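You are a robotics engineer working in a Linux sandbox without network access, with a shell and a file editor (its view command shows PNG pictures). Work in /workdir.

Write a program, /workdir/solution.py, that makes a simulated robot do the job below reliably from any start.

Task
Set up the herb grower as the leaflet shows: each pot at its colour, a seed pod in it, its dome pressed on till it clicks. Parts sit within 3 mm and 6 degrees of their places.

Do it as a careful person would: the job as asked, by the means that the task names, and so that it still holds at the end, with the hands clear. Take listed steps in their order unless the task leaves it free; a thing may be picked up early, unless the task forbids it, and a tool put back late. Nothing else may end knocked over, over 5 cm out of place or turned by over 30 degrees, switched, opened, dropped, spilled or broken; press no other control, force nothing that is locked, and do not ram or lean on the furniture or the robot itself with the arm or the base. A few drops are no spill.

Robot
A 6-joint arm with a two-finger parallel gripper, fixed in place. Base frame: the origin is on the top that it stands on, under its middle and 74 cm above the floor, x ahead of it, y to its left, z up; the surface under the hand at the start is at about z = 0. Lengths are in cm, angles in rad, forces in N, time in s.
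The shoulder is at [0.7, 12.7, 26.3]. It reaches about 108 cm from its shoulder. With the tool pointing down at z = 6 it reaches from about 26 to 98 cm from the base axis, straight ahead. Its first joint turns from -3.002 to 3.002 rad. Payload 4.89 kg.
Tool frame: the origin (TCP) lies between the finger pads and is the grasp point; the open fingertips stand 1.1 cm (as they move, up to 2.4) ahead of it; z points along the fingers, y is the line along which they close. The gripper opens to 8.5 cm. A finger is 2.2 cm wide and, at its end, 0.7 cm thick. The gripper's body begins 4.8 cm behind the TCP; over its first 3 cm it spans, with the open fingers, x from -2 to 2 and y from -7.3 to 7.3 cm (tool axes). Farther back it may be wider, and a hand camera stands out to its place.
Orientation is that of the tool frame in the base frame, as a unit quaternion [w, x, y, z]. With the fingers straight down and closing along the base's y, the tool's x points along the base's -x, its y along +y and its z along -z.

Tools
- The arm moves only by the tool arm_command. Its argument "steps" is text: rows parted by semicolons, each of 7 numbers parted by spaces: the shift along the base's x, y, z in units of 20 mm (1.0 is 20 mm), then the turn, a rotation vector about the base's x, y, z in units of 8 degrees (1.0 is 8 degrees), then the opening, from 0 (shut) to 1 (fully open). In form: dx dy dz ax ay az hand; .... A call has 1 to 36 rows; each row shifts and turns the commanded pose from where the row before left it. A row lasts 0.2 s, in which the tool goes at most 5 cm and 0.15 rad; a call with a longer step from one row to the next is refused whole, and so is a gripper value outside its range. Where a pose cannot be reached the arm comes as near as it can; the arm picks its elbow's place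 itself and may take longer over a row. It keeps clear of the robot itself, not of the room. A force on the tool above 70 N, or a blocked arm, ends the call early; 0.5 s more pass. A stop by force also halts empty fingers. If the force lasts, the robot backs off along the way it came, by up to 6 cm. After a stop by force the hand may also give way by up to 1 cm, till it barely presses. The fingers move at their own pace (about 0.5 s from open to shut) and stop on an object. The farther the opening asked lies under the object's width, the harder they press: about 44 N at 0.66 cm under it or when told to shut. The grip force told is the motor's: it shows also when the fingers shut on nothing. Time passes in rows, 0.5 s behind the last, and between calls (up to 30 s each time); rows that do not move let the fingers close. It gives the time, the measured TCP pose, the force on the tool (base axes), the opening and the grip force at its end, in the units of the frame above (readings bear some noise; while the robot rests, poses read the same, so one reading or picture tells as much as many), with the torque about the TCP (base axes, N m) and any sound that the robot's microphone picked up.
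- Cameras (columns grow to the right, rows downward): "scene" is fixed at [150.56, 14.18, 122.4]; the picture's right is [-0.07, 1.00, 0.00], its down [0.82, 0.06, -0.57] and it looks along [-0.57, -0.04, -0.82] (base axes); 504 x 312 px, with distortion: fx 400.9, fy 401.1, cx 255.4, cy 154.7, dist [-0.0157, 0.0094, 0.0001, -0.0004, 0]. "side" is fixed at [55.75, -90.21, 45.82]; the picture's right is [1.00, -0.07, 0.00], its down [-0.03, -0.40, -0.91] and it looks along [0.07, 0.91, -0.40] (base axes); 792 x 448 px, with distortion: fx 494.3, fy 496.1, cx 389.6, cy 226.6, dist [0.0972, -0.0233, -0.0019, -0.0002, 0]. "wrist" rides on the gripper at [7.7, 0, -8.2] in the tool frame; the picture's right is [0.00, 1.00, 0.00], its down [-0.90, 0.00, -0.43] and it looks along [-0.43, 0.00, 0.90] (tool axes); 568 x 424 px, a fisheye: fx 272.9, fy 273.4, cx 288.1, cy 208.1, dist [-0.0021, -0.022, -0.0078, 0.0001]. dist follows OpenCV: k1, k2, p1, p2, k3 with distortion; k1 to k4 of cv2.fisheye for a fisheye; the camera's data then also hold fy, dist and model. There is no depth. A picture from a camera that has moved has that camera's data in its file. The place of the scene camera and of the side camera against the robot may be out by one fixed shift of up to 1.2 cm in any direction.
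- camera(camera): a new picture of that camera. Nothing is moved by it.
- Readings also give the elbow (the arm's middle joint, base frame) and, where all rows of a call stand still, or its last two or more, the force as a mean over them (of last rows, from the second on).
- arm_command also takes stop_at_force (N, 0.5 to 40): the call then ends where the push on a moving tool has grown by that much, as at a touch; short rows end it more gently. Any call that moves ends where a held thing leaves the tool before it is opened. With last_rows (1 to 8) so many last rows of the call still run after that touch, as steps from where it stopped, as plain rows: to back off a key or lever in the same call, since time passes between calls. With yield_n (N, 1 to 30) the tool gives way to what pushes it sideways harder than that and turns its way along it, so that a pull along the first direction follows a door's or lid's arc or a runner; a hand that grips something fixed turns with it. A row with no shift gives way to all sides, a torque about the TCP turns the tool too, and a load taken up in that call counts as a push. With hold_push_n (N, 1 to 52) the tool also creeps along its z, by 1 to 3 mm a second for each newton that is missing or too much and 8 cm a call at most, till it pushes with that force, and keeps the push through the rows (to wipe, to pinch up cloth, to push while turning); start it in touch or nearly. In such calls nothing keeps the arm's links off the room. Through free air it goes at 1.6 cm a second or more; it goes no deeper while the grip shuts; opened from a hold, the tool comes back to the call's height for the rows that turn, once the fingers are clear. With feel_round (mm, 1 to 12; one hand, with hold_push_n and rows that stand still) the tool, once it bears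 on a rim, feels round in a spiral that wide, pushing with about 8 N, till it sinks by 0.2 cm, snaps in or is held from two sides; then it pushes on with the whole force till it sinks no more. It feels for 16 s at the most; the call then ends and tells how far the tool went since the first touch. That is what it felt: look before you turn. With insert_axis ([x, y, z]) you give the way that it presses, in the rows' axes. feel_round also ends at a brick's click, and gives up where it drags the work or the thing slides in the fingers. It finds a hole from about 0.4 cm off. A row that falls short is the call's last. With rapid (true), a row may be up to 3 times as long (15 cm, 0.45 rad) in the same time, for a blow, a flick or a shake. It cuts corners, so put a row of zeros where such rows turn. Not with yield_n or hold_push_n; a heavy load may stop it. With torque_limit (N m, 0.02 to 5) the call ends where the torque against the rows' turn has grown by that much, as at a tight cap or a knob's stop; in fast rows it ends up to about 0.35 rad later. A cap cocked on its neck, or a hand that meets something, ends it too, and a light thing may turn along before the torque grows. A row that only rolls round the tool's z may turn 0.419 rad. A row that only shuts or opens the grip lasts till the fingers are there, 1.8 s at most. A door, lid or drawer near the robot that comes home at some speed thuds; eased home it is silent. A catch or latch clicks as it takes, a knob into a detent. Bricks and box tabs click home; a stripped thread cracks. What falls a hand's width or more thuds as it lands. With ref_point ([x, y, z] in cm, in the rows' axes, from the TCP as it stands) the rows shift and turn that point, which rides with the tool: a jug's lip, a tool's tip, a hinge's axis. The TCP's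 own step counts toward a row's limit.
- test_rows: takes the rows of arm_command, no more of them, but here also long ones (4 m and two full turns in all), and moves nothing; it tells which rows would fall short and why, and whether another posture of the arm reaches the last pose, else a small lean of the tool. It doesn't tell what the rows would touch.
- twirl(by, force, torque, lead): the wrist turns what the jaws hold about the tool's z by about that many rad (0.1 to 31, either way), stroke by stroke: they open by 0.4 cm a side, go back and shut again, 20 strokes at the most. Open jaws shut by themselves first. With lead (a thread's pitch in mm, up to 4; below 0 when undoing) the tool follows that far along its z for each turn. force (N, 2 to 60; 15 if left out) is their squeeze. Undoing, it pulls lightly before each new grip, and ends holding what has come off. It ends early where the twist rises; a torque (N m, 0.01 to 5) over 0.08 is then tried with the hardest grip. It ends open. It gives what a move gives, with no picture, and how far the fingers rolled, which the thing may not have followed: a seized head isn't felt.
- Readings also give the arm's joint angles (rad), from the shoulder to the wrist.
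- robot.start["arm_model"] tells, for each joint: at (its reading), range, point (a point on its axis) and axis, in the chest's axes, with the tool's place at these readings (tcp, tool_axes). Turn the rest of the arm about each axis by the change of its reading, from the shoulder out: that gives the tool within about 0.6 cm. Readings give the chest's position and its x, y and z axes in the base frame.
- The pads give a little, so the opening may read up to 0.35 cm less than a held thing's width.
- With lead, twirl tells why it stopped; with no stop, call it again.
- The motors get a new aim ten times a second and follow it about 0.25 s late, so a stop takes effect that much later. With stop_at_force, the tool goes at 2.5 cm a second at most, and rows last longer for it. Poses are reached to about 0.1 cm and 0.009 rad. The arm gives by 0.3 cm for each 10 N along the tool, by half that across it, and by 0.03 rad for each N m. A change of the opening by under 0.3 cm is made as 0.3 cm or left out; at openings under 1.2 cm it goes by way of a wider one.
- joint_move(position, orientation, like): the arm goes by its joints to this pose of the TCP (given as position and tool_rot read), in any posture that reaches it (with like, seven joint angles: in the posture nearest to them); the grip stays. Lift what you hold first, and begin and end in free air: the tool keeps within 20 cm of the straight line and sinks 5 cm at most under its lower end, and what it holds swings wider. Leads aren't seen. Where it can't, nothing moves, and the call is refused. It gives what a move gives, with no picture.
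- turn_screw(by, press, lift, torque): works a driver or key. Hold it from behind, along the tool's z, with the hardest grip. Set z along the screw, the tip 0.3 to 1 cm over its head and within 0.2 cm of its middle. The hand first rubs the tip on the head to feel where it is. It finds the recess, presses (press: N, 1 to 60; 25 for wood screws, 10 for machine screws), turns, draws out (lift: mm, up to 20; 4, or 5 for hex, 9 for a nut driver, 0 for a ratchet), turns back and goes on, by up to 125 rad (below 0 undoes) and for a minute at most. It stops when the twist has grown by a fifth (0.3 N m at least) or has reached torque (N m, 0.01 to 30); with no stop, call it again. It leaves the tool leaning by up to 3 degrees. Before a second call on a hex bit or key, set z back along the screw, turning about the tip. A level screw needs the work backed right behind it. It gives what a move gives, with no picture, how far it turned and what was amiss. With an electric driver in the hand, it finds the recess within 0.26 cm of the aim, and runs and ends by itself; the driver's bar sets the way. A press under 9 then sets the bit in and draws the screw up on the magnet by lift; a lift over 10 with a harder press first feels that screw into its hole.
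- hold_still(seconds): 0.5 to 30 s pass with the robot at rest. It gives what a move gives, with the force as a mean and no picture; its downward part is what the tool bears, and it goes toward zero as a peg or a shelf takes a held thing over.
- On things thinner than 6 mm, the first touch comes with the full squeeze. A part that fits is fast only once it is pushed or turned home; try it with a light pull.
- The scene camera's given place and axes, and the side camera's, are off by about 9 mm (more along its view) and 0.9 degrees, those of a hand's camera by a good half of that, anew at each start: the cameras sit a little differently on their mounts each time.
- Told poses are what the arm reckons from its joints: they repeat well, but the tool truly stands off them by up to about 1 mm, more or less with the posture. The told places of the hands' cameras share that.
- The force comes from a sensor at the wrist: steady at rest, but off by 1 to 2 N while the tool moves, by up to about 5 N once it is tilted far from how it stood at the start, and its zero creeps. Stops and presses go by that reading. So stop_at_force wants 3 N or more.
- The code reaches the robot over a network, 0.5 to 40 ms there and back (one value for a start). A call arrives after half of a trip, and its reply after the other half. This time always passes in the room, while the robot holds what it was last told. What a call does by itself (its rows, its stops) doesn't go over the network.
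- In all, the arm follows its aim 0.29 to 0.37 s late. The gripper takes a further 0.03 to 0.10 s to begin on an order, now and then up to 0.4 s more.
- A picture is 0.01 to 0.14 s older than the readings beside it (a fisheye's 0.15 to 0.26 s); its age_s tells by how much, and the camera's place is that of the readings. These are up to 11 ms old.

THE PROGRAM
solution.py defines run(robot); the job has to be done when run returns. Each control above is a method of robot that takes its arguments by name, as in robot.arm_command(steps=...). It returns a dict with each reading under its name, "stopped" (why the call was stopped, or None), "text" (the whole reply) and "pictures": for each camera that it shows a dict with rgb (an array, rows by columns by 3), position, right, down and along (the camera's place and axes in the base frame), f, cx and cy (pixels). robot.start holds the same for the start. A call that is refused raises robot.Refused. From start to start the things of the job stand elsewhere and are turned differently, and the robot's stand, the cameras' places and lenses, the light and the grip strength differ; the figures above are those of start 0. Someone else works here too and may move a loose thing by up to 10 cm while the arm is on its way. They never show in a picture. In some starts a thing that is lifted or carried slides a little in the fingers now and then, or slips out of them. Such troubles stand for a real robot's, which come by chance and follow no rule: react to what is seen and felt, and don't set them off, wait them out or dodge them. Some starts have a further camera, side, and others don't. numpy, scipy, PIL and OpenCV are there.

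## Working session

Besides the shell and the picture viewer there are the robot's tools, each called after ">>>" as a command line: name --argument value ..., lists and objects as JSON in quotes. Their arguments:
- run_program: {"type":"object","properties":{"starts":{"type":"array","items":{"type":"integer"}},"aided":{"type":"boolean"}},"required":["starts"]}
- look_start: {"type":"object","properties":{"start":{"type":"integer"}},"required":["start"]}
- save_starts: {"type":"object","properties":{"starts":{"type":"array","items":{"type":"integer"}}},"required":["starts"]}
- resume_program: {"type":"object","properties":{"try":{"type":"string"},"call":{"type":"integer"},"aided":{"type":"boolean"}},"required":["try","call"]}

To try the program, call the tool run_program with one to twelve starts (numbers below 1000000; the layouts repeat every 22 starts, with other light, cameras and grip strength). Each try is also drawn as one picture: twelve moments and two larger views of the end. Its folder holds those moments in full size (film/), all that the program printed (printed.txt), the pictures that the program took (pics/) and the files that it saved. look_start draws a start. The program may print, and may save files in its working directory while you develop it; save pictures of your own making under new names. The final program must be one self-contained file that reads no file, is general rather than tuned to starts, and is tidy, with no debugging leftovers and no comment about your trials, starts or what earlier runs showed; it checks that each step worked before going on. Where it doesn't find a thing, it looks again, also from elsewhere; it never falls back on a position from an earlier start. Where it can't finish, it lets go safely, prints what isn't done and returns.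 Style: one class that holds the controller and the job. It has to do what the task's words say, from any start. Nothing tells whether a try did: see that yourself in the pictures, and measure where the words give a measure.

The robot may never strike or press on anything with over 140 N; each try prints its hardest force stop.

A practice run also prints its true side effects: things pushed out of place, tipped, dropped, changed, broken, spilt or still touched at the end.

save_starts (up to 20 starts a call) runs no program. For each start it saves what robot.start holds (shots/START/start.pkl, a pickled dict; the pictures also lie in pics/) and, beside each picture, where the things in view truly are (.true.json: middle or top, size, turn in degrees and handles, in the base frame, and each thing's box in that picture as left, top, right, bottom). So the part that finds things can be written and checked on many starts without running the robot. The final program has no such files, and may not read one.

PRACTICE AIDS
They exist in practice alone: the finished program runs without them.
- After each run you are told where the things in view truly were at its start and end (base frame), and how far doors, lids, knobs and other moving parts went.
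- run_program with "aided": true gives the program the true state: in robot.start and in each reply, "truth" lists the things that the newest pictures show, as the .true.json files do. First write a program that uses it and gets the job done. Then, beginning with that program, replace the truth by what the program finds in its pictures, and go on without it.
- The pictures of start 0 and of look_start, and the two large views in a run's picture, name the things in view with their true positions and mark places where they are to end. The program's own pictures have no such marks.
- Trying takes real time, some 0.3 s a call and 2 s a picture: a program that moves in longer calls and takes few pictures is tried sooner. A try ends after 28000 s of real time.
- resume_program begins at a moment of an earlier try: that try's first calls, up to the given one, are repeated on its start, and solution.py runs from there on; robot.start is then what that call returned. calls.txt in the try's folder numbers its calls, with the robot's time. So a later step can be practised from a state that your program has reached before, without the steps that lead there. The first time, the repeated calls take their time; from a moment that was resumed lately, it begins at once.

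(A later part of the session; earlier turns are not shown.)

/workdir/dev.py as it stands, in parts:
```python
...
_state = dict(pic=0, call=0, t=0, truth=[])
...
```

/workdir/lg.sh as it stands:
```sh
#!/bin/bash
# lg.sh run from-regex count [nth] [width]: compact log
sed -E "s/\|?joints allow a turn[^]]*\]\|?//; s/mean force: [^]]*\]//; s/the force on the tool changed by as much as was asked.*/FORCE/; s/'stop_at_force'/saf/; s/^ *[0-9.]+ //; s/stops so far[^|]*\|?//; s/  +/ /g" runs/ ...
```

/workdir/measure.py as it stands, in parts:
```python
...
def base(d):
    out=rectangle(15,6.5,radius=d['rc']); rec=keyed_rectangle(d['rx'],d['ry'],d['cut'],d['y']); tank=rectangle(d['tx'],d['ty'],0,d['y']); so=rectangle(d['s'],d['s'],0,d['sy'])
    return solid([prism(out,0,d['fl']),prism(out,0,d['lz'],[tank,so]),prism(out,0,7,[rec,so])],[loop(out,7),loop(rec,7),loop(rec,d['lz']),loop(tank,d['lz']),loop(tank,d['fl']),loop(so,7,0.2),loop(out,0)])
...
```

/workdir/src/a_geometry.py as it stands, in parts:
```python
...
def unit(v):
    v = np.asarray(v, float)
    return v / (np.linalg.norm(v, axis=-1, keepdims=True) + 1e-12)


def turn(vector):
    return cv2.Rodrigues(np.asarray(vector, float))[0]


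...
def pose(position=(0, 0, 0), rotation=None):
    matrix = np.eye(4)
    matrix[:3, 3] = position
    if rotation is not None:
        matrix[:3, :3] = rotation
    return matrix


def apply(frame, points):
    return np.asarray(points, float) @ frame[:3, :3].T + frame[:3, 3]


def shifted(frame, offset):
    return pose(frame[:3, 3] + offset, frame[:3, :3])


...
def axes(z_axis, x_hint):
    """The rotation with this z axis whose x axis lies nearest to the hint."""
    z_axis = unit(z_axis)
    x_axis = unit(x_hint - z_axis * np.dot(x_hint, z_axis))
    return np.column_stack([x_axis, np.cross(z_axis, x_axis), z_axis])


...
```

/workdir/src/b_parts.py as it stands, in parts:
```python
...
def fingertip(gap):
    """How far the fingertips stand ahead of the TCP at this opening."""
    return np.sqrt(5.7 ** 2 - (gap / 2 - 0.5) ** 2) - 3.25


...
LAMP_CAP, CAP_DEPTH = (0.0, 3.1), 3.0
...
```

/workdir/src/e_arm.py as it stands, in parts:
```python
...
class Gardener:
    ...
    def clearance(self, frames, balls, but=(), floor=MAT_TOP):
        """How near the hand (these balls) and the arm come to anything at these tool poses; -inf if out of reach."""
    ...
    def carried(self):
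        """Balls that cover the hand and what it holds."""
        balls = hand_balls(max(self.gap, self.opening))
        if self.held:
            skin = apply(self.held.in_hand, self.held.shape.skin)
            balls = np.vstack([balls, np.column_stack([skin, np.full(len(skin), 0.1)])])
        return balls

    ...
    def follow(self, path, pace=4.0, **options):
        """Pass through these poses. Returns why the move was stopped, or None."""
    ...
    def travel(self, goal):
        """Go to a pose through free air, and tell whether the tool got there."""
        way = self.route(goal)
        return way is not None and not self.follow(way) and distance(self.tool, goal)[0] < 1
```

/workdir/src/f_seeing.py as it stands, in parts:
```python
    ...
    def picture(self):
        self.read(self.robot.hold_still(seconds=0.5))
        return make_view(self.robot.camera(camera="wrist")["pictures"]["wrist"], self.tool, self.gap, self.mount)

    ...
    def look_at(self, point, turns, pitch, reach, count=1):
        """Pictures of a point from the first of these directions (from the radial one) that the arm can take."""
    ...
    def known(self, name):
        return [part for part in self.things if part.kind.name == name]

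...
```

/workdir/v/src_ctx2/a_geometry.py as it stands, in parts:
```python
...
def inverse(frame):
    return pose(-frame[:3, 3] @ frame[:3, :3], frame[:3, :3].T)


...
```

View /workdir/v/a.png

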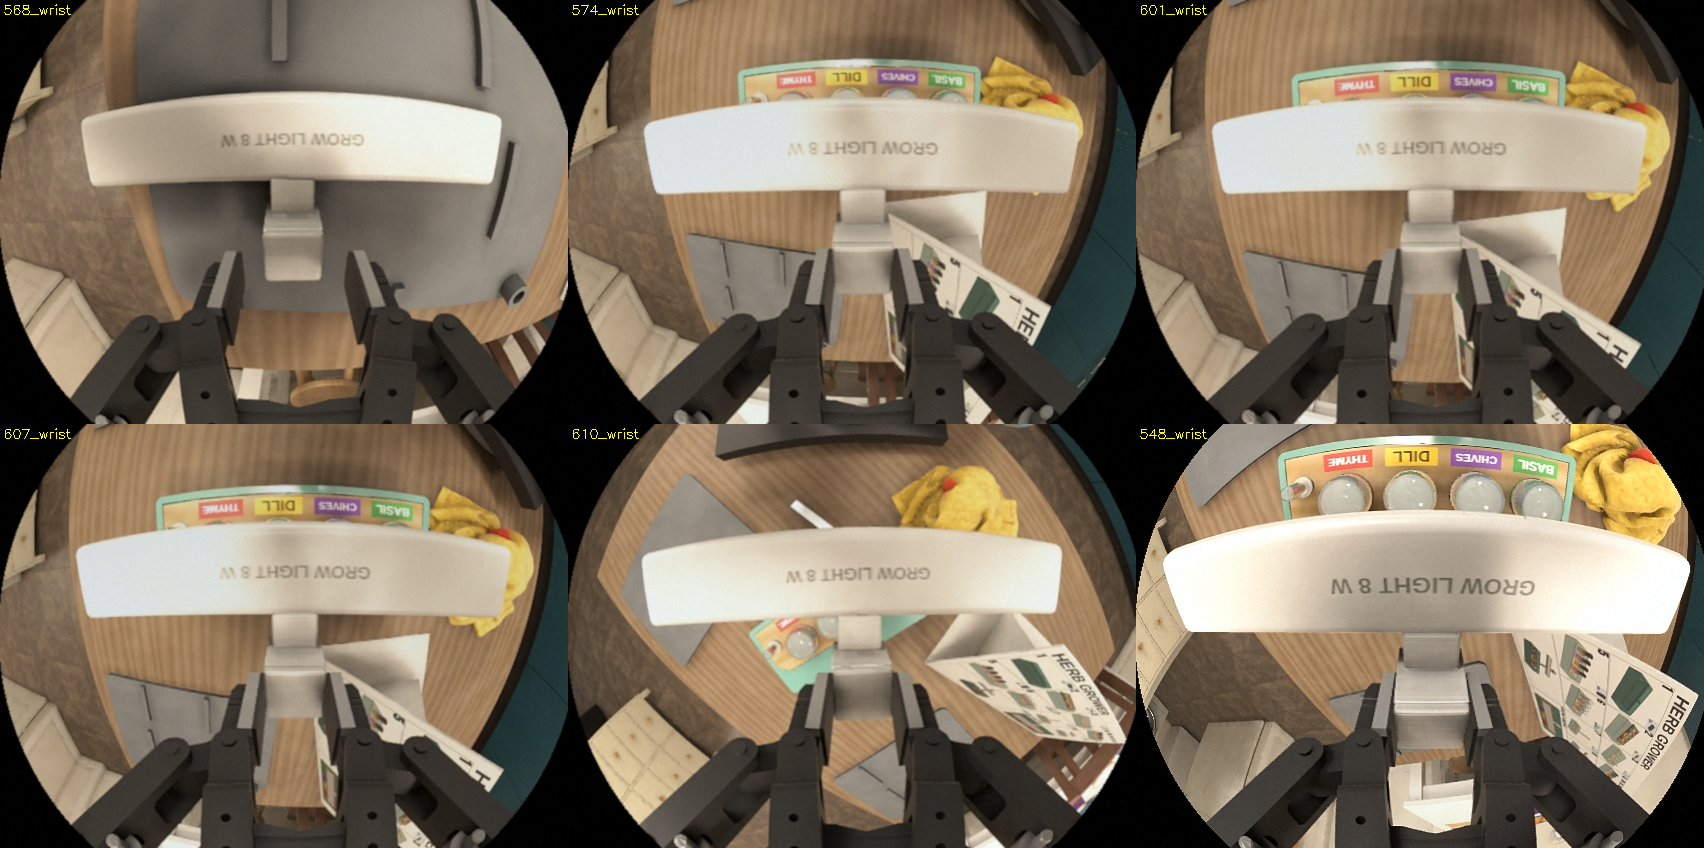

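```bash
cd /workdir && cat mkexp.py; tail -3 runs/016_start217/calls.txt; ./lg.sh 016_start217 '>> install lamp' 40 1 165 | grep "note\|seat\|install"; ls runs/00[3-7]*/pics | head -5
```

```text
"""mkexp.py RUN CALL experiment.py : solution.py for resume_program; the experiment defines exp(g, truth)"""
import sys,pickle,base64,glob,zlib,re,numpy as np
run,call,exp=sys.argv[1],int(sys.argv[2]),sys.argv[3]
n=int(run.split('start')[1])
st=pickle.load(open(f'shots/{n}/start.pkl','rb'))
st={k:v for k,v in st.items() if k not in('truth','text')}
w=dict(st['pictures']['wrist']); w['rgb']=np.zeros_like(w['rgb']); st['pictures']={'wrist':w}
shot=[s for s in pickle.load(open(f'runs/{run}/shots.pkl','rb')) if s['call']<=call][-1]
blob=base64.b64encode(zlib.compress(pickle.dumps((st,shot['mount'],shot['things'],shot['truth'])))).decode()
src=''.join(open(f).read() for f in sorted(glob.glob('src/*.py')))+open('dev.py').read()+open(exp).read()+f'''
def run(robot):
    import base64,zlib
    st,mount,things,truth=pickle.loads(zlib.decompress(base64.b64decode("{blob}")))
    p=_Proxy(robot); now=p.start; p.start=st
    g=Gardener(p); g.mount=mount; g.read(now if 'position' in now else p.hold_still(seconds=0.5)); g.opening=g.gap
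    g.things=[thing(g.kinds[n],P) for n,P in things if n!='heap']; g.base=g.things[0]; g.built=[g.base]
    try: exp(g,truth)
    except Exception: _w(traceback.format_exc()); print(traceback.format_exc()[-400:])
'''
open('solution.py','w').write(src)
550 942.5 s hold_still
551 942.5 s camera
552 944.0 s arm_command
c526 >> install lamp post<54.18 10.96 3.54 tilt0.1 yaw49.5> (-0.00,-3.10,17.00)
c538 note held fit0.57<56.53 8.97 28.55 tilt0.3 yaw49.7> <56.56 8.97 28.56 tilt0.2 yaw49.6>
c538 track_seat pic114 lamp -> <56.55 8.83 20.54 tilt0.1 yaw49.5> 
c542 note held fit0.56<56.61 8.75 24.33 tilt0.2 yaw49.1> <56.59 8.74 24.34 tilt0.2 yaw49.1>
c542 track_seat pic115 lamp -> <56.55 8.85 20.54 tilt0.1 yaw49.5> 
c547 note height 0.02 [0.00 0.00 0.00]
c551 note seated fit0.55<56.83 8.67 20.55 tilt0.9 yaw49.3> <56.55 8.85 20.54 tilt0.1 yaw49.5>
c551 seated lamp<56.54 8.83 20.54 tilt0.1 yaw49.3> lamp -> True TRUE[56.9, 8.7, 22.2] y50.0 t3 err[-0.40 0.17 0.14]
runs/003_start2/pics:
000_scene.json
000_scene.png
000_side.json
000_side.png
```

```bash
cd /workdir && sed -i "s/shots\/{n}\/start.pkl/shots\/{n%22}\/start.pkl/" mkexp.py && cat > x.py <<'EOF'
def show(g):
    g.picture()
    print([(t['name'][:9],t['centre'],t['yaw'],t['tilt']) for t in _state['truth'] if t['name'][:4] in('herb','lamp','grow')])
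def exp(g,truth):
    lamp=g.known('lamp')[0]; show(g)
    top=apply(lamp.pose,(*LAMP_CAP,3.6))+(fingertip(0)+.7)*Z
    g.opening=0; R=axes(-Z,g.tool[:3,0])
    g.follow([pose(top+5*Z,R)]); g.follow([pose(top,R)],1)
    for f in (5,20,35):
        g.follow([shifted(g.tool,-2.5*Z)],.15,stop_at_force=f); print(f,g.tool[:3,3])
    g.follow([g.tool]*12,hold_push_n=52); print(g.tool[:3,3],g.clicked); show(g)
    g.follow([shifted(g.tool,6*Z)],1); show(g)
    g.look_at(apply(g.base.pose,(0,3,18)),(1.5,-1.5,.8,-.8),1.1,30,count=2); show(g)
    # the leaflet
    L=g.known('leaflet')[0]; c=apply(L.pose,(6,7,13)); n=L.pose[:3,:3]@unit([0,-27,14.5])
    for off in (0,):
        eye=pose(c+24*n,axes(-n,L.pose[:3,0])); goal=eye@inverse(g.camera_in_tool)
        for spin in (0,np.pi,np.pi/2,-np.pi/2):
            goal=eye@pose(rotation=turn(Z*spin))@inverse(g.camera_in_tool)
            if g.clearance([goal],g.carried())>2 and g.travel(goal): g.picture(); print('leaflet',spin); break
EOF
python3 mkexp.py 016_start217 552 x.py
```

```text
(no output)
```

>>> resume_program --try "016_start217" --call 552 --aided true

```text
start 217: the program ran to its end; ended at 984 s after 24 calls; force stops 0; side effects: none; picture: runs/017_start217/film.png
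truly, at the start (base frame, cm): herb grower base middle [57.7, 7.9, 3.5], turned 50.0 degrees; bamboo deck middle [89.6, 19.7, 2.0], turned 138.0 degrees; water gauge middle [92.8, 43.4, 5.4], turned -132.0 degrees; green net pot middle [47.4, -15.0, 3.4], turned -136.0 degrees; peat seed pod middle [41.2, -20.9, 3.5], turned -136.0 degrees; purple net pot middle [66.5, -21.1, 2.6], turned -48.0 degrees; peat seed pod middle [53.7, -34.9, 3.5], turned 162.0 degrees; yellow net pot middle [44.7, -8.3, 3.4], turned -61.0 degrees; peat seed pod middle [32.9, -5.9, 1.4], turned 38.0 degrees; red net pot middle [54.6, -20.5, 3.4], turned 79.0 degrees; peat seed pod middle [43.5, -25.9, 3.5], turned 10.0 degrees; lamp post middle [106.5, 31.0, 2.4], turned 48.0 degrees; grow lamp middle [97.3, 28.3, 3.4], turned -42.0 degrees; seedling dome middle [35.1, -26.8, 2.5], turned -136.0 degrees; seedling dome middle [47.4, -44.0, 2.3], turned 135.0 degrees; seedling dome middle [29.6, -21.0, 2.5], turned -136.0 degrees
truly, at the end (base frame, cm): herb grower base middle [57.7, 7.9, 3.5], turned 50.0 degrees; bamboo deck middle [58.8, 6.9, 6.6], turned 50.0 degrees; water gauge middle [67.2, 15.7, 6.6], turned -157.0 degrees; green net pot middle [51.5, -0.6, 6.0], turned -131.0 degrees; peat seed pod middle [55.3, 3.9, 6.5], turned -103.0 degrees; purple net pot middle [55.2, 4.0, 6.0], turned -10.0 degrees; peat seed pod middle [51.5, -0.6, 6.5], turned 179.0 degrees; yellow net pot middle [59.1, 8.6, 6.0], turned -58.0 degrees; peat seed pod middle [63.2, 13.1, 6.5], turned 172.0 degrees; red net pot middle [63.0, 13.2, 6.0], turned 127.0 degrees; peat seed pod middle [59.0, 8.6, 6.5], turned 42.0 degrees; lamp post middle [54.3, 10.8, 13.5], turned 50.0 degrees; grow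 lamp middle [56.8, 8.7, 22.2], turned 50.0 degrees; seedling dome middle [59.1, 8.6, 9.0], turned -146.0 degrees; seedling dome middle [51.5, -0.6, 9.0], turned 169.0 degrees; seedling dome middle [63.0, 13.2, 9.0], turned -57.0 degrees
[('herb grow', [57.7, 7.9, 3.5], 50.0, 0), ('lamp post', [54.3, 10.8, 13.5], 50.0, 1), ('grow lamp', [56.9, 8.7, 22.2], 50.0, 3)]
5 [54.31 10.93 26.6 ]
20 [54.33 10.97 26.56]
35 [54.31 10.94 26.55]
[54.5  11.01 26.46] False
[('herb grow', [57.7, 7.9, 3.5], 50.0, 0), ('lamp post', [54.4, 10.8, 13.5], 50.0, 2), ('grow lamp', [57.1, 8.8, 22.2], 50.0, 2)]
[('herb grow', [57.7, 7.9, 3.5], 50.0, 0), ('lamp post', [54.3, 10.8, 13.5], 50.0, 1), ('grow lamp', [56.8, 8.7, 22.2], 50.0, 3)]
[('herb grow', [57.7, 7.9, 3.5], 50.0, 0), ('lamp post', [54.3, 10.8, 13.5], 50.0, 1), ('grow lamp', [56.8, 8.7, 22.2], 50.0, 3)]
leaflet 1.5707963267948966
```

```bash
cd /workdir && cat build.sh && wc -l src/*.py dev.py && cat src/a_geometry.py src/b_parts.py
```

```text
#!/bin/bash
# ./build.sh -> development build with logging; ./build.sh final -> the plain program
cd /workdir; cat src/*.py > solution.py; [ "$1" = final ] || cat dev.py >> solution.py; python3 -m py_compile solution.py && wc -l solution.py
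  202 src/a_geometry.py
  201 src/b_parts.py
  194 src/c_camera.py
  201 src/d_finding.py
  200 src/e_arm.py
  166 src/f_seeing.py
  296 src/g_job.py
   86 dev.py
 1546 total
from types import SimpleNamespace as Record

import cv2
import numpy as np
from numpy.linalg import inv as inverse
from scipy.linalg import block_diag
from scipy.optimize import linear_sum_assignment
from scipy.spatial.transform import Rotation

# ---------------------------------------------------------------- geometry (cm, rad)

X, Y, Z = np.eye(3)


def unit(v):
    v = np.asarray(v, float)
    return v / (np.linalg.norm(v, axis=-1, keepdims=True) + 1e-12)


def turn(vector):
    return cv2.Rodrigues(np.asarray(vector, float))[0]


def turn_vector(matrix):
    return Rotation.from_matrix(matrix).as_rotvec()


def pose(position=(0, 0, 0), rotation=None):
    matrix = np.eye(4)
    matrix[:3, 3] = position
    if rotation is not None:
        matrix[:3, :3] = rotation
    return matrix


def apply(frame, points):
    return np.asarray(points, float) @ frame[:3, :3].T + frame[:3, 3]


def shifted(frame, offset):
    return pose(frame[:3, 3] + offset, frame[:3, :3])


def backed(tool, length):
    return shifted(tool, -length * tool[:3, 2])


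def swung(frame, pivot, vector):
    """This pose, turned about a point."""
    return pose(pivot, turn(vector)) @ pose(-pivot) @ frame


def axes(z_axis, x_hint):
    """The rotation with this z axis whose x axis lies nearest to the hint."""
    z_axis = unit(z_axis)
    x_axis = unit(x_hint - z_axis * np.dot(x_hint, z_axis))
    return np.column_stack([x_axis, np.cross(z_axis, x_axis), z_axis])


def heading(angle):
    return np.array([np.cos(angle), np.sin(angle), 0.0])


def bearing(vector):
    return np.arctan2(vector[1], vector[0])


def angle_between(a, b):
    return np.arctan2(np.linalg.norm(np.cross(a, b)), np.dot(a, b))


def distance(a, b):
    """Shift and turn between two poses."""
    return np.linalg.norm(a[:3, 3] - b[:3, 3]), np.linalg.norm(turn_vector(a[:3, :3] @ b[:3, :3].T))


def grid(*ranges):
    return np.stack(np.meshgrid(*ranges, indexing="ij"), -1).reshape(-1, len(ranges))


# ---------------------------------------------------------------- shapes

def rectangle(half_x, half_y, x=0.0, y=0.0, radius=0.0):
    corners = np.array([(1, 1), (-1, 1), (-1, -1), (1, -1)], float)
    if not radius:
        return corners * (half_x, half_y) + (x, y)
    arcs = [corner * (half_x - radius, half_y - radius) + radius * heading((k + part) * np.pi / 2)[:2]
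            for k, corner in enumerate(corners) for part in np.linspace(0, 1, 4)]
    return np.array(arcs) + (x, y)


def keyed_rectangle(half_x, half_y, cut, y=0.0):
    corners = rectangle(half_x, half_y, 0, y)
    return np.vstack([corners[0] - (0, cut), corners[0] - (cut, 0), corners[1:]])


def circle(radius, x=0.0, y=0.0, count=36):
    angles = np.arange(count) * 2 * np.pi / count
    return np.column_stack([x + radius * np.cos(angles), y + radius * np.sin(angles)])


def plane_field(outline, holes=(), cell=0.04):
    """Signed distance to a polygon with holes, as a function of two coordinate arrays."""
    low, high = outline.min(0) - 0.5, outline.max(0) + 0.5
    mask = np.zeros(tuple(np.ceil((high - low) / cell).astype(int)[::-1] + 1), np.uint8)
    for polygon, value in [(outline, 1)] + [(hole, 0) for hole in holes]:
        cv2.fillPoly(mask, [np.round((polygon - low) / cell * 16).astype(np.int32)], value, shift=4)
    table = cell * (cv2.distanceTransform(1 - mask, cv2.DIST_L2, 5)
                    - np.maximum(cv2.distanceTransform(mask, cv2.DIST_L2, 5) - 1, 0))

    def field(u, v):
        near_u, near_v = np.clip(u, low[0], high[0]), np.clip(v, low[1], high[1])
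        rows, columns = ((near_v - low[1]) / cell + 0.5).astype(int), ((near_u - low[0]) / cell + 0.5).astype(int)
        return table[rows, columns] + np.hypot(u - near_u, v - near_v)
    return field


def prism(outline, bottom, top, holes=(), cell=0.04):
    flat = plane_field(outline, holes, cell)

    def field(points):
        across = flat(points[..., 0], points[..., 1])
        along = np.abs(points[..., 2] - (bottom + top) / 2) - (top - bottom) / 2
        return np.minimum(np.maximum(across, along), 0) + np.hypot(np.maximum(across, 0), np.maximum(along, 0))
    return field


def line(start, end, step=0.4):
    """Samples of a straight edge: rows of point and tangent."""
    start, end = np.asarray(start, float), np.asarray(end, float)
    count = max(1, int(round(np.linalg.norm(end - start) / step)))
    points = start + np.outer((np.arange(count) + 0.5) / count, end - start)
    return np.hstack([points, np.tile(unit(end - start), (count, 1))])


def loop(outline, z, step=0.4):
    return np.vstack([line((*a, z), (*b, z), step) for a, b in zip(outline, np.roll(outline, -1, 0))])


def ring(radius, z, count):
    spokes = np.column_stack([circle(1, count=count), np.zeros(count)])
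    return np.hstack([spokes * radius + Z * z, np.cross(Z, spokes)])


def uprights(outline, bottom, top, step=0.4):
    return np.vstack([line((*corner, bottom), (*corner, top), step) for corner in outline])


def block_edges(outline, bottom, top, step=0.4):
    return [loop(outline, bottom, step), loop(outline, top, step), uprights(outline, bottom, top, step)]


def solid(fields, edges, **more):
    """A shape made of prisms, with the edges that it shows."""
    edges = np.vstack(edges)
    return Record(field=lambda points: np.minimum.reduce([field(points) for field in fields]),
                  edges=lambda eye: edges, skin=edges[::3, :3], round=False,
                  reach=np.linalg.norm(edges[:, :3], axis=1).max(), **more)


def lathed(profile, marks=(), count=40, **more):
    """A shape turned about z from a profile of (radius, height); marks are rings painted on it."""
    profile = np.array(profile, float)
    flat = plane_field(np.vstack([profile, profile[::-1] * (-1, 1)]), cell=0.02)
    along = unit(np.diff(profile, axis=0))
    normals = np.column_stack([along[:, 1], -along[:, 0]])
    sharp = np.sum(along[1:] * along[:-1], axis=1) < 0.8
    spokes, rings = ring(1, 0, count)[:, :3], [ring(*joint, count) for joint in profile[1:-1]]

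    def edges(eye):
        facing = (normals[:, :1] * (spokes @ eye - profile[:-1, :1]) + normals[:, 1:] * (eye[2] - profile[:-1, 1:])) > 0
        found = [ring(*mark, count // 2) for mark in marks]
        for k, joint in enumerate(rings):
            found.append(joint[(facing[k] | facing[k + 1]) if sharp[k] else (facing[k] != facing[k + 1])])
        for (r0, z0), (r1, z1), normal in zip(profile[:-1], profile[1:], normals):
            if normal[0] > 0.05:
                cosine = (r0 - normal[1] / normal[0] * (eye[2] - z0)) / (np.hypot(*eye[:2]) + 1e-9)
                for side in (-1, 1) if abs(cosine) < 1 else ():
                    spoke = heading(bearing(eye) + side * np.arccos(cosine))
                    found.append(line(spoke * r0 + Z * z0, spoke * r1 + Z * z1, 0.25))
        return np.vstack(found)

    skin = np.vstack([joint[::3, :3] for joint in rings])
    return Record(field=lambda points: flat(np.hypot(points[..., 0], points[..., 1]), points[..., 2]),
                  edges=edges, skin=skin, round=True, reach=np.linalg.norm(skin, axis=1).max(), **more)


def excerpt(shape, point, radius):
    """A shape with only those of its edges that lie near a point."""
    def edges(eye):
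        every = shape.edges(eye)
        return every[np.linalg.norm(every[:, :3] - point, axis=1) < radius]
    return Record(**{**vars(shape), "edges": edges})


def centre_of(shape, frame):
    return apply(frame, (shape.skin.min(0) + shape.skin.max(0)) / 2)


def lowest(shape, frame):
    return apply(frame, shape.skin)[:, 2].min()



# ---------------------------------------------------------------- the hand

FULL_GAP = 8.5


def fingertip(gap):
    """How far the fingertips stand ahead of the TCP at this opening."""
    return np.sqrt(5.7 ** 2 - (gap / 2 - 0.5) ** 2) - 3.25


def hand_balls(gap):
    """Balls (centre, radius) that cover the hand and its camera, in the tool's axes."""
    half, tip = gap / 2, fingertip(gap)
    finger = [(x, half + 0.35, tip - back, 0.35) for x in (-0.8, 0, 0.8) for back in (0.3, 1, 1.8, 2.6, 3.4)]
    finger += [(x, half + 0.85, tip - back, 0.5) for x in (-0.35, 0.35) for back in (1.3, 2.2, 3.1)]
    finger += [(x, half + out, tip - back, 1.1) for x in (-0.8, 0.8) for out, back in ((1.2, 4.7), (2.1, 5.6))]
    finger += [(x, y, -6.3, 1.4) for x in (-0.6, 0.6) for y in (1, 2.8, 4.2 + 0.2 * gap)]
    body = [(0, 0, -11, 3.9), (0, 0, -14.5, 3.9), (0, 0, -19, 4.3), (0, 0, -24, 5.5), (-4.3, 0, -9, 1.8)]
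    camera = [(8.5, -1.5, -10, 2.6), (8.5, 1.5, -10, 2.6), (5, 0, -12, 2.2)]
    return np.vstack([finger, np.array(finger) * (1, -1, 1, 1), body, camera])


def stand_shape():
    """The plate and the column that the arm is mounted on."""
    plate = rectangle(25, 17, -10, -4)
    return solid([prism(plate, 0, 10.6, cell=0.2), prism(circle(8.5, 6), 0, 34, cell=0.2)], block_edges(plate, 0, 10.6, 2))


# ---------------------------------------------------------------- the kit and what else stands on the table

DECK_HOLES = [(-10.5 + 6 * k, 0.8) for k in range(4)]
GAUGE_HOLE = (12.2, -0.8)
LABEL_ROW = -2.9
SOCKET, SOCKET_DEPTH = (0.0, 4.6), 3.5
LAMP_CAP, CAP_DEPTH = (0.0, 3.1), 3.0
POST_LENGTH, DOME_HEIGHT = 20.0, 3.4
MAT_TOP, RAIL_TOP = 0.8, 1.6
FLOORS = (0.0, MAT_TOP, RAIL_TOP)


def base_shape():
    wall, socket = rectangle(15, 6.5, radius=0.8), rectangle(0.83, 0.83, *SOCKET)
    recess, tank = keyed_rectangle(14.2, 4.2, 1.6, -1.5), rectangle(13.7, 3.7, 0, -1.5)
    return solid([prism(wall, 0, 1), prism(wall, 0, 6.2, [tank, socket]), prism(wall, 0, 7, [recess, socket])],
                 [loop(wall, 7), loop(wall, 0), loop(recess, 7), loop(recess, 6.2), loop(tank, 6.2), loop(tank, 1),
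                  loop(socket, 7, 0.2)])


def deck_shape():
    board = keyed_rectangle(14.1, 4.1, 1.55)
    holes = [circle(2.0, *centre) for centre in DECK_HOLES] + [circle(0.75, *GAUGE_HOLE, count=16)]
    labels = [rectangle(2.4, 0.9, x, LABEL_ROW) for x, _ in DECK_HOLES]
    return solid([prism(board, 0, 0.8, holes)], [loop(board, 0)] + [loop(part, 0.8) for part in [board] + holes + labels])


def lamp_shape():
    bar, cap = rectangle(12.47, 2.17, 0, -2.2, 0.4), rectangle(1.38, 1.38, *LAMP_CAP)
    neck = [line((side * 1.05, 0, 1.4), (side * 1.05, 1.6, 1.4)) for side in (-1, 1)]
    return solid([prism(bar, 0.25, 1.2), prism(bar * (0.98, 0.9) - (0, 0.22), 0, 1.4), prism(cap, 0, 3.6),
                  prism(rectangle(1.05, 2, 0, 1), 0.1, 1.4)],
                 [loop(bar, 1.2), loop(bar, 0.25)] + block_edges(cap, 0, 3.6, 0.2) + neck)


def post_shape():
    section = rectangle(0.8, 0.8)
    return solid([prism(section, 0, POST_LENGTH)],
                 [loop(section, 0, 0.15), loop(section, POST_LENGTH, 0.15), uprights(section, 0, POST_LENGTH)])


def dome_shape():
    """The dome is clear: of all its edges only the shoulder and the rim show."""
    shape = lathed([(0, 0), (2.43, 0), (2.43, 0.15), (2.3, 0.3), (2.22, 2.25), (2.14, 2.8), (1.2, 3.16), (0, DOME_HEIGHT)])
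    edges = np.vstack([ring(2.14, 2.8, 40), ring(2.43, 0.1, 40)])
    shape.edges = lambda eye: edges
    return shape


def leaflet_shape():
    wedge = prism(np.array([(0, 0), (18.7, 0), (14.5, 27), (0, 0.5)]), -21, 21, cell=0.1)
    corners = np.array([(-21, 0, 0.5), (21, 0, 0.5), (21, 14.5, 27), (-21, 14.5, 27)])
    panel = [line(a, b, 0.8) for a, b in zip(corners, np.roll(corners, -1, 0))]
    return solid([lambda points: wedge(points[..., [1, 2, 0]])],
                 panel + [line((x, 0, 0.3), (x, 18.7, 0.3), 0.8) for x in (-21, 21)])


def resting(shape, tilt, level, period=2 * np.pi, floors=(0.4,)):
    """A way to lie on the table: it is looked for by its edges at this level above any of the floors."""
    rotation = turn(Y * np.radians(tilt))
    frame = pose(-Z * (shape.skin @ rotation[2]).min(), rotation)
    return Record(shape=shape, pose=frame, level=level, period=period, floors=floors)


def grip(height, lean, width, slack, squeeze, bite=0.0, corner=0.0, at=(0, 0), turned=0.0, drop=0.0, rolls=(0,),
         cost=0.0):
    """A way to hold a thing, from its top and leaning by so many degrees about the line of closing.

    The point at this height lies bite behind the fingertips, and corner tells how far towards the pads' lower corner.
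    The thing is let go drop above its seat. The closing fingers may roll it by any of rolls."""
    lean = np.radians(lean)
    rotation = turn(Z * turned) @ turn(Y * lean) @ np.diag([-1.0, 1, -1])
    pad = (-1.1 * corner * np.sign(lean), 0, fingertip(width) - bite)
    rise = 0 if bite else 1.1 * (1 - corner) * abs(np.sin(lean))
    return Record(pose=pose((*at, height + rise) - rotation @ pad, rotation), width=width, shut=width - squeeze,
                  opening=min(width + slack, FULL_GAP), drop=drop, rolls=rolls, cost=cost, lean=lean)


def spins(count):
    return [pose(rotation=turn(Z * 2 * np.pi * k / count)) for k in range(count)]


def both_ways(*leans):
    return sorted({side * lean for lean in leans for side in (-1, 1)})


def kind(name, shape, tint, tolerance, rests, count=1, depth=0.0, grips=(), moving_grips=(), margin=0.0, twins=1):
    """A kind of thing on the table.

    Tint is its colour against the table's: logarithms of red and blue over green, and of the brightness. Depth is how
    far it goes in from the rim of its seat. Moving grips serve only to lay it down elsewhere. It looks the same in so
    many twin poses about its z."""
    return Record(name=name, shape=shape, tint=np.array(tint), tolerance=np.array(tolerance), rests=rests, count=count,
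                  depth=depth, grips=list(grips), moving_grips=list(moving_grips), margin=margin,
                  twins=spins(24 if shape.round else twins))


def pot_kind(colour, tint):
    shape = lathed([(0, 0), (1.517, 0), (1.965, 3.58), (2.45, 3.58), (2.45, 3.86), (2.03, 3.86), (2.03, 5.2), (0, 5.2)],
                   marks=[(1.78, 5.2)])
    grips = [grip(4.0, lean, 4.06, 2.0, 0.35, corner=min(1, abs(lean) / 35)) for lean in both_ways(0, 15, 30, 40, 50)]
    moving = [grip(1.8, lean, 3.7, 2.0, 0.4, bite=0.4) for lean in both_ways(75, 100, 125, 140)]
    return kind(colour + " pot", shape, tint, (0.2, 0.25, 0.9),
                [resting(shape, 0, 4.8, 0), resting(shape, 75.4, 2.2), resting(shape, 180, 5.2, 0)], 1, 3.58, grips, moving)


def pod_kind():
    shape = lathed([(0, 0), (1.165, 0), (1.66, 5.4), (0, 5.4)], marks=[(0.37, 5.4)])
    grips = [grip(3.9, lean, 3.25, 2.0, 0.35, corner=min(1, abs(lean) / 35), drop=1.3) for lean in both_ways(0, 15, 30)]
    grips += [grip(3.0, lean, 3.25, 2.0, 0.35, corner=0.1, drop=2.2, cost=0.5) for lean in both_ways(45, 55)]
    moving = [grip(3.0, lean, 3.05, 2.0, 0.35, bite=0.5 - abs(np.cos(np.radians(lean)))) for lean in both_ways(70, 90, 110, 135)]
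    return kind("pod", shape, (0.1, -0.04, -0.5), (0.04, 0.08, 0.4),
                [resting(shape, 0, 5.4, 0), resting(shape, 84.8, 1.5), resting(shape, 180, 5.4, 0)], 4, 4.8, grips, moving)


def dome_kind():
    shape = dome_shape()
    grips = [grip(0.9, lean, 4.52, 1.8, 0.35, corner=min(1, abs(lean) / 35)) for lean in both_ways(0, 15, 30)]
    return kind("dome", shape, (-0.19, 0.16, 0.32), (0.035, 0.06, 0.17), [resting(shape, 0, 1.2, 0)], 4, 1.3, grips)


def gauge_kind():
    head = [(0.7, 4.95), (1.1, 4.95), (1.1, 5.47), (0.7, 5.47), (0.7, 9.2), (0, 9.2)]
    shape = lathed([(0, 0), (0.7, 0)] + head, count=24)
    in_cup = lathed([(0, 0), (1.27, 0), (1.27, 1.9), (0.7, 1.9)] + head, count=24)
    grips = [grip(6.2, lean, 1.4, 2.6, 0.35, corner=min(0.7, abs(lean) / 50)) for lean in both_ways(0, 15, 30, 40, 50)]
    moving = [grip(3.3, lean, 1.4, 2.6, 0.35, bite=0.6 - abs(np.cos(np.radians(lean)))) for lean in both_ways(90, 120)]
    return kind("gauge", shape, (-0.11, 0.15, 0.2), (0.1, 0.1, 0.3),
                [resting(in_cup, 0, 5.3, 0, (MAT_TOP,)), resting(shape, 85.4, 1.0)], 1, 4.95, grips, moving)


def deck_kind():
    """The deck is held by the web between two of its holes."""
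    shape = deck_shape()
    grips = [grip(height, lean, 2.66, 2.6, 0.8, at=(x, 0.8), turned=side * np.pi / 2,
                  cost=abs(x + 1.5) / 3 + abs(lean) / 10 + 3 * height)
             for x in (-1.5, 4.5, -7.5) for side in (-1, 1) for lean in both_ways(0, 12, 24) for height in (-0.3, 0.15)]
    return kind("deck", shape, (-0.04, -0.1, 0.2), (0.1, 0.1, 0.25), [resting(shape, 0, 0.8, floors=(1.6, 0.3))], 1, 0.8,
                grips)


def post_kind():
    """The post is fitted with the hand aslant and the camera below, where it sees the foot and the socket."""
    shape = post_shape()
    grips = [grip(10, -45, 1.6, 2.0, 0.9, bite=-0.15), grip(12, -52, 1.6, 2.0, 0.9, bite=-0.1, cost=0.3)]
    moving = [grip(height, lean, 1.6, 2.0, 0.9, bite=0.62 - 1.1 * abs(np.cos(np.radians(lean))),
                   rolls=both_ways(0, 0.15, 0.3, 0.45), cost=abs(height - 10) / 12)
              for height in (1.8, 5.5, 8, 10, 14) for lean in both_ways(55, 90, 110, 120, 135)]
    return kind("post", shape, (-0.12, 0.14, 0.25), (0.08, 0.1, 0.2), [resting(shape, 90, 1.4, np.pi, (1.6, 0.3))], 1,
                SOCKET_DEPTH, grips, moving, twins=4)


def lamp_kind():
    shape = lamp_shape()
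    grips = [grip(2.2, lean, 2.76, 2.0, 0.9, bite=1.3, at=LAMP_CAP, turned=side * np.pi / 2)
             for side in (-1, 1) for lean in both_ways(0, 12, 24, 36, 48)]
    return kind("lamp", shape, (-0.2, 0.2, 0.5), (0.08, 0.1, 0.2), [resting(shape, 0, 1.2, floors=(1.6, 0.3))], 1,
                CAP_DEPTH, grips)


def kit():
    """All that is looked for on the table, the large things first."""
    base, leaflet = base_shape(), leaflet_shape()
    kinds = [kind("base", base, (-0.41, 0.11, 0.1), (0.14, 0.1, 0.6), [resting(base, 0, 7, floors=(0,))]), deck_kind(),
             kind("leaflet", leaflet, (-0.15, 0.15, 0.3), (0.1, 0.1, 0.35), [resting(leaflet, 0, 0.4, floors=(0,))],
                  margin=1.0),
             lamp_kind(), post_kind(), gauge_kind(),
             pot_kind("green", (-0.66, -0.39, -0.5)), pot_kind("purple", (0.28, 0.76, -0.3)),
             pot_kind("yellow", (0.04, -0.62, -0.3)), pot_kind("red", (0.7, 0.04, -0.5)), pod_kind(), dome_kind()]
    return {item.name: item for item in kinds}
```

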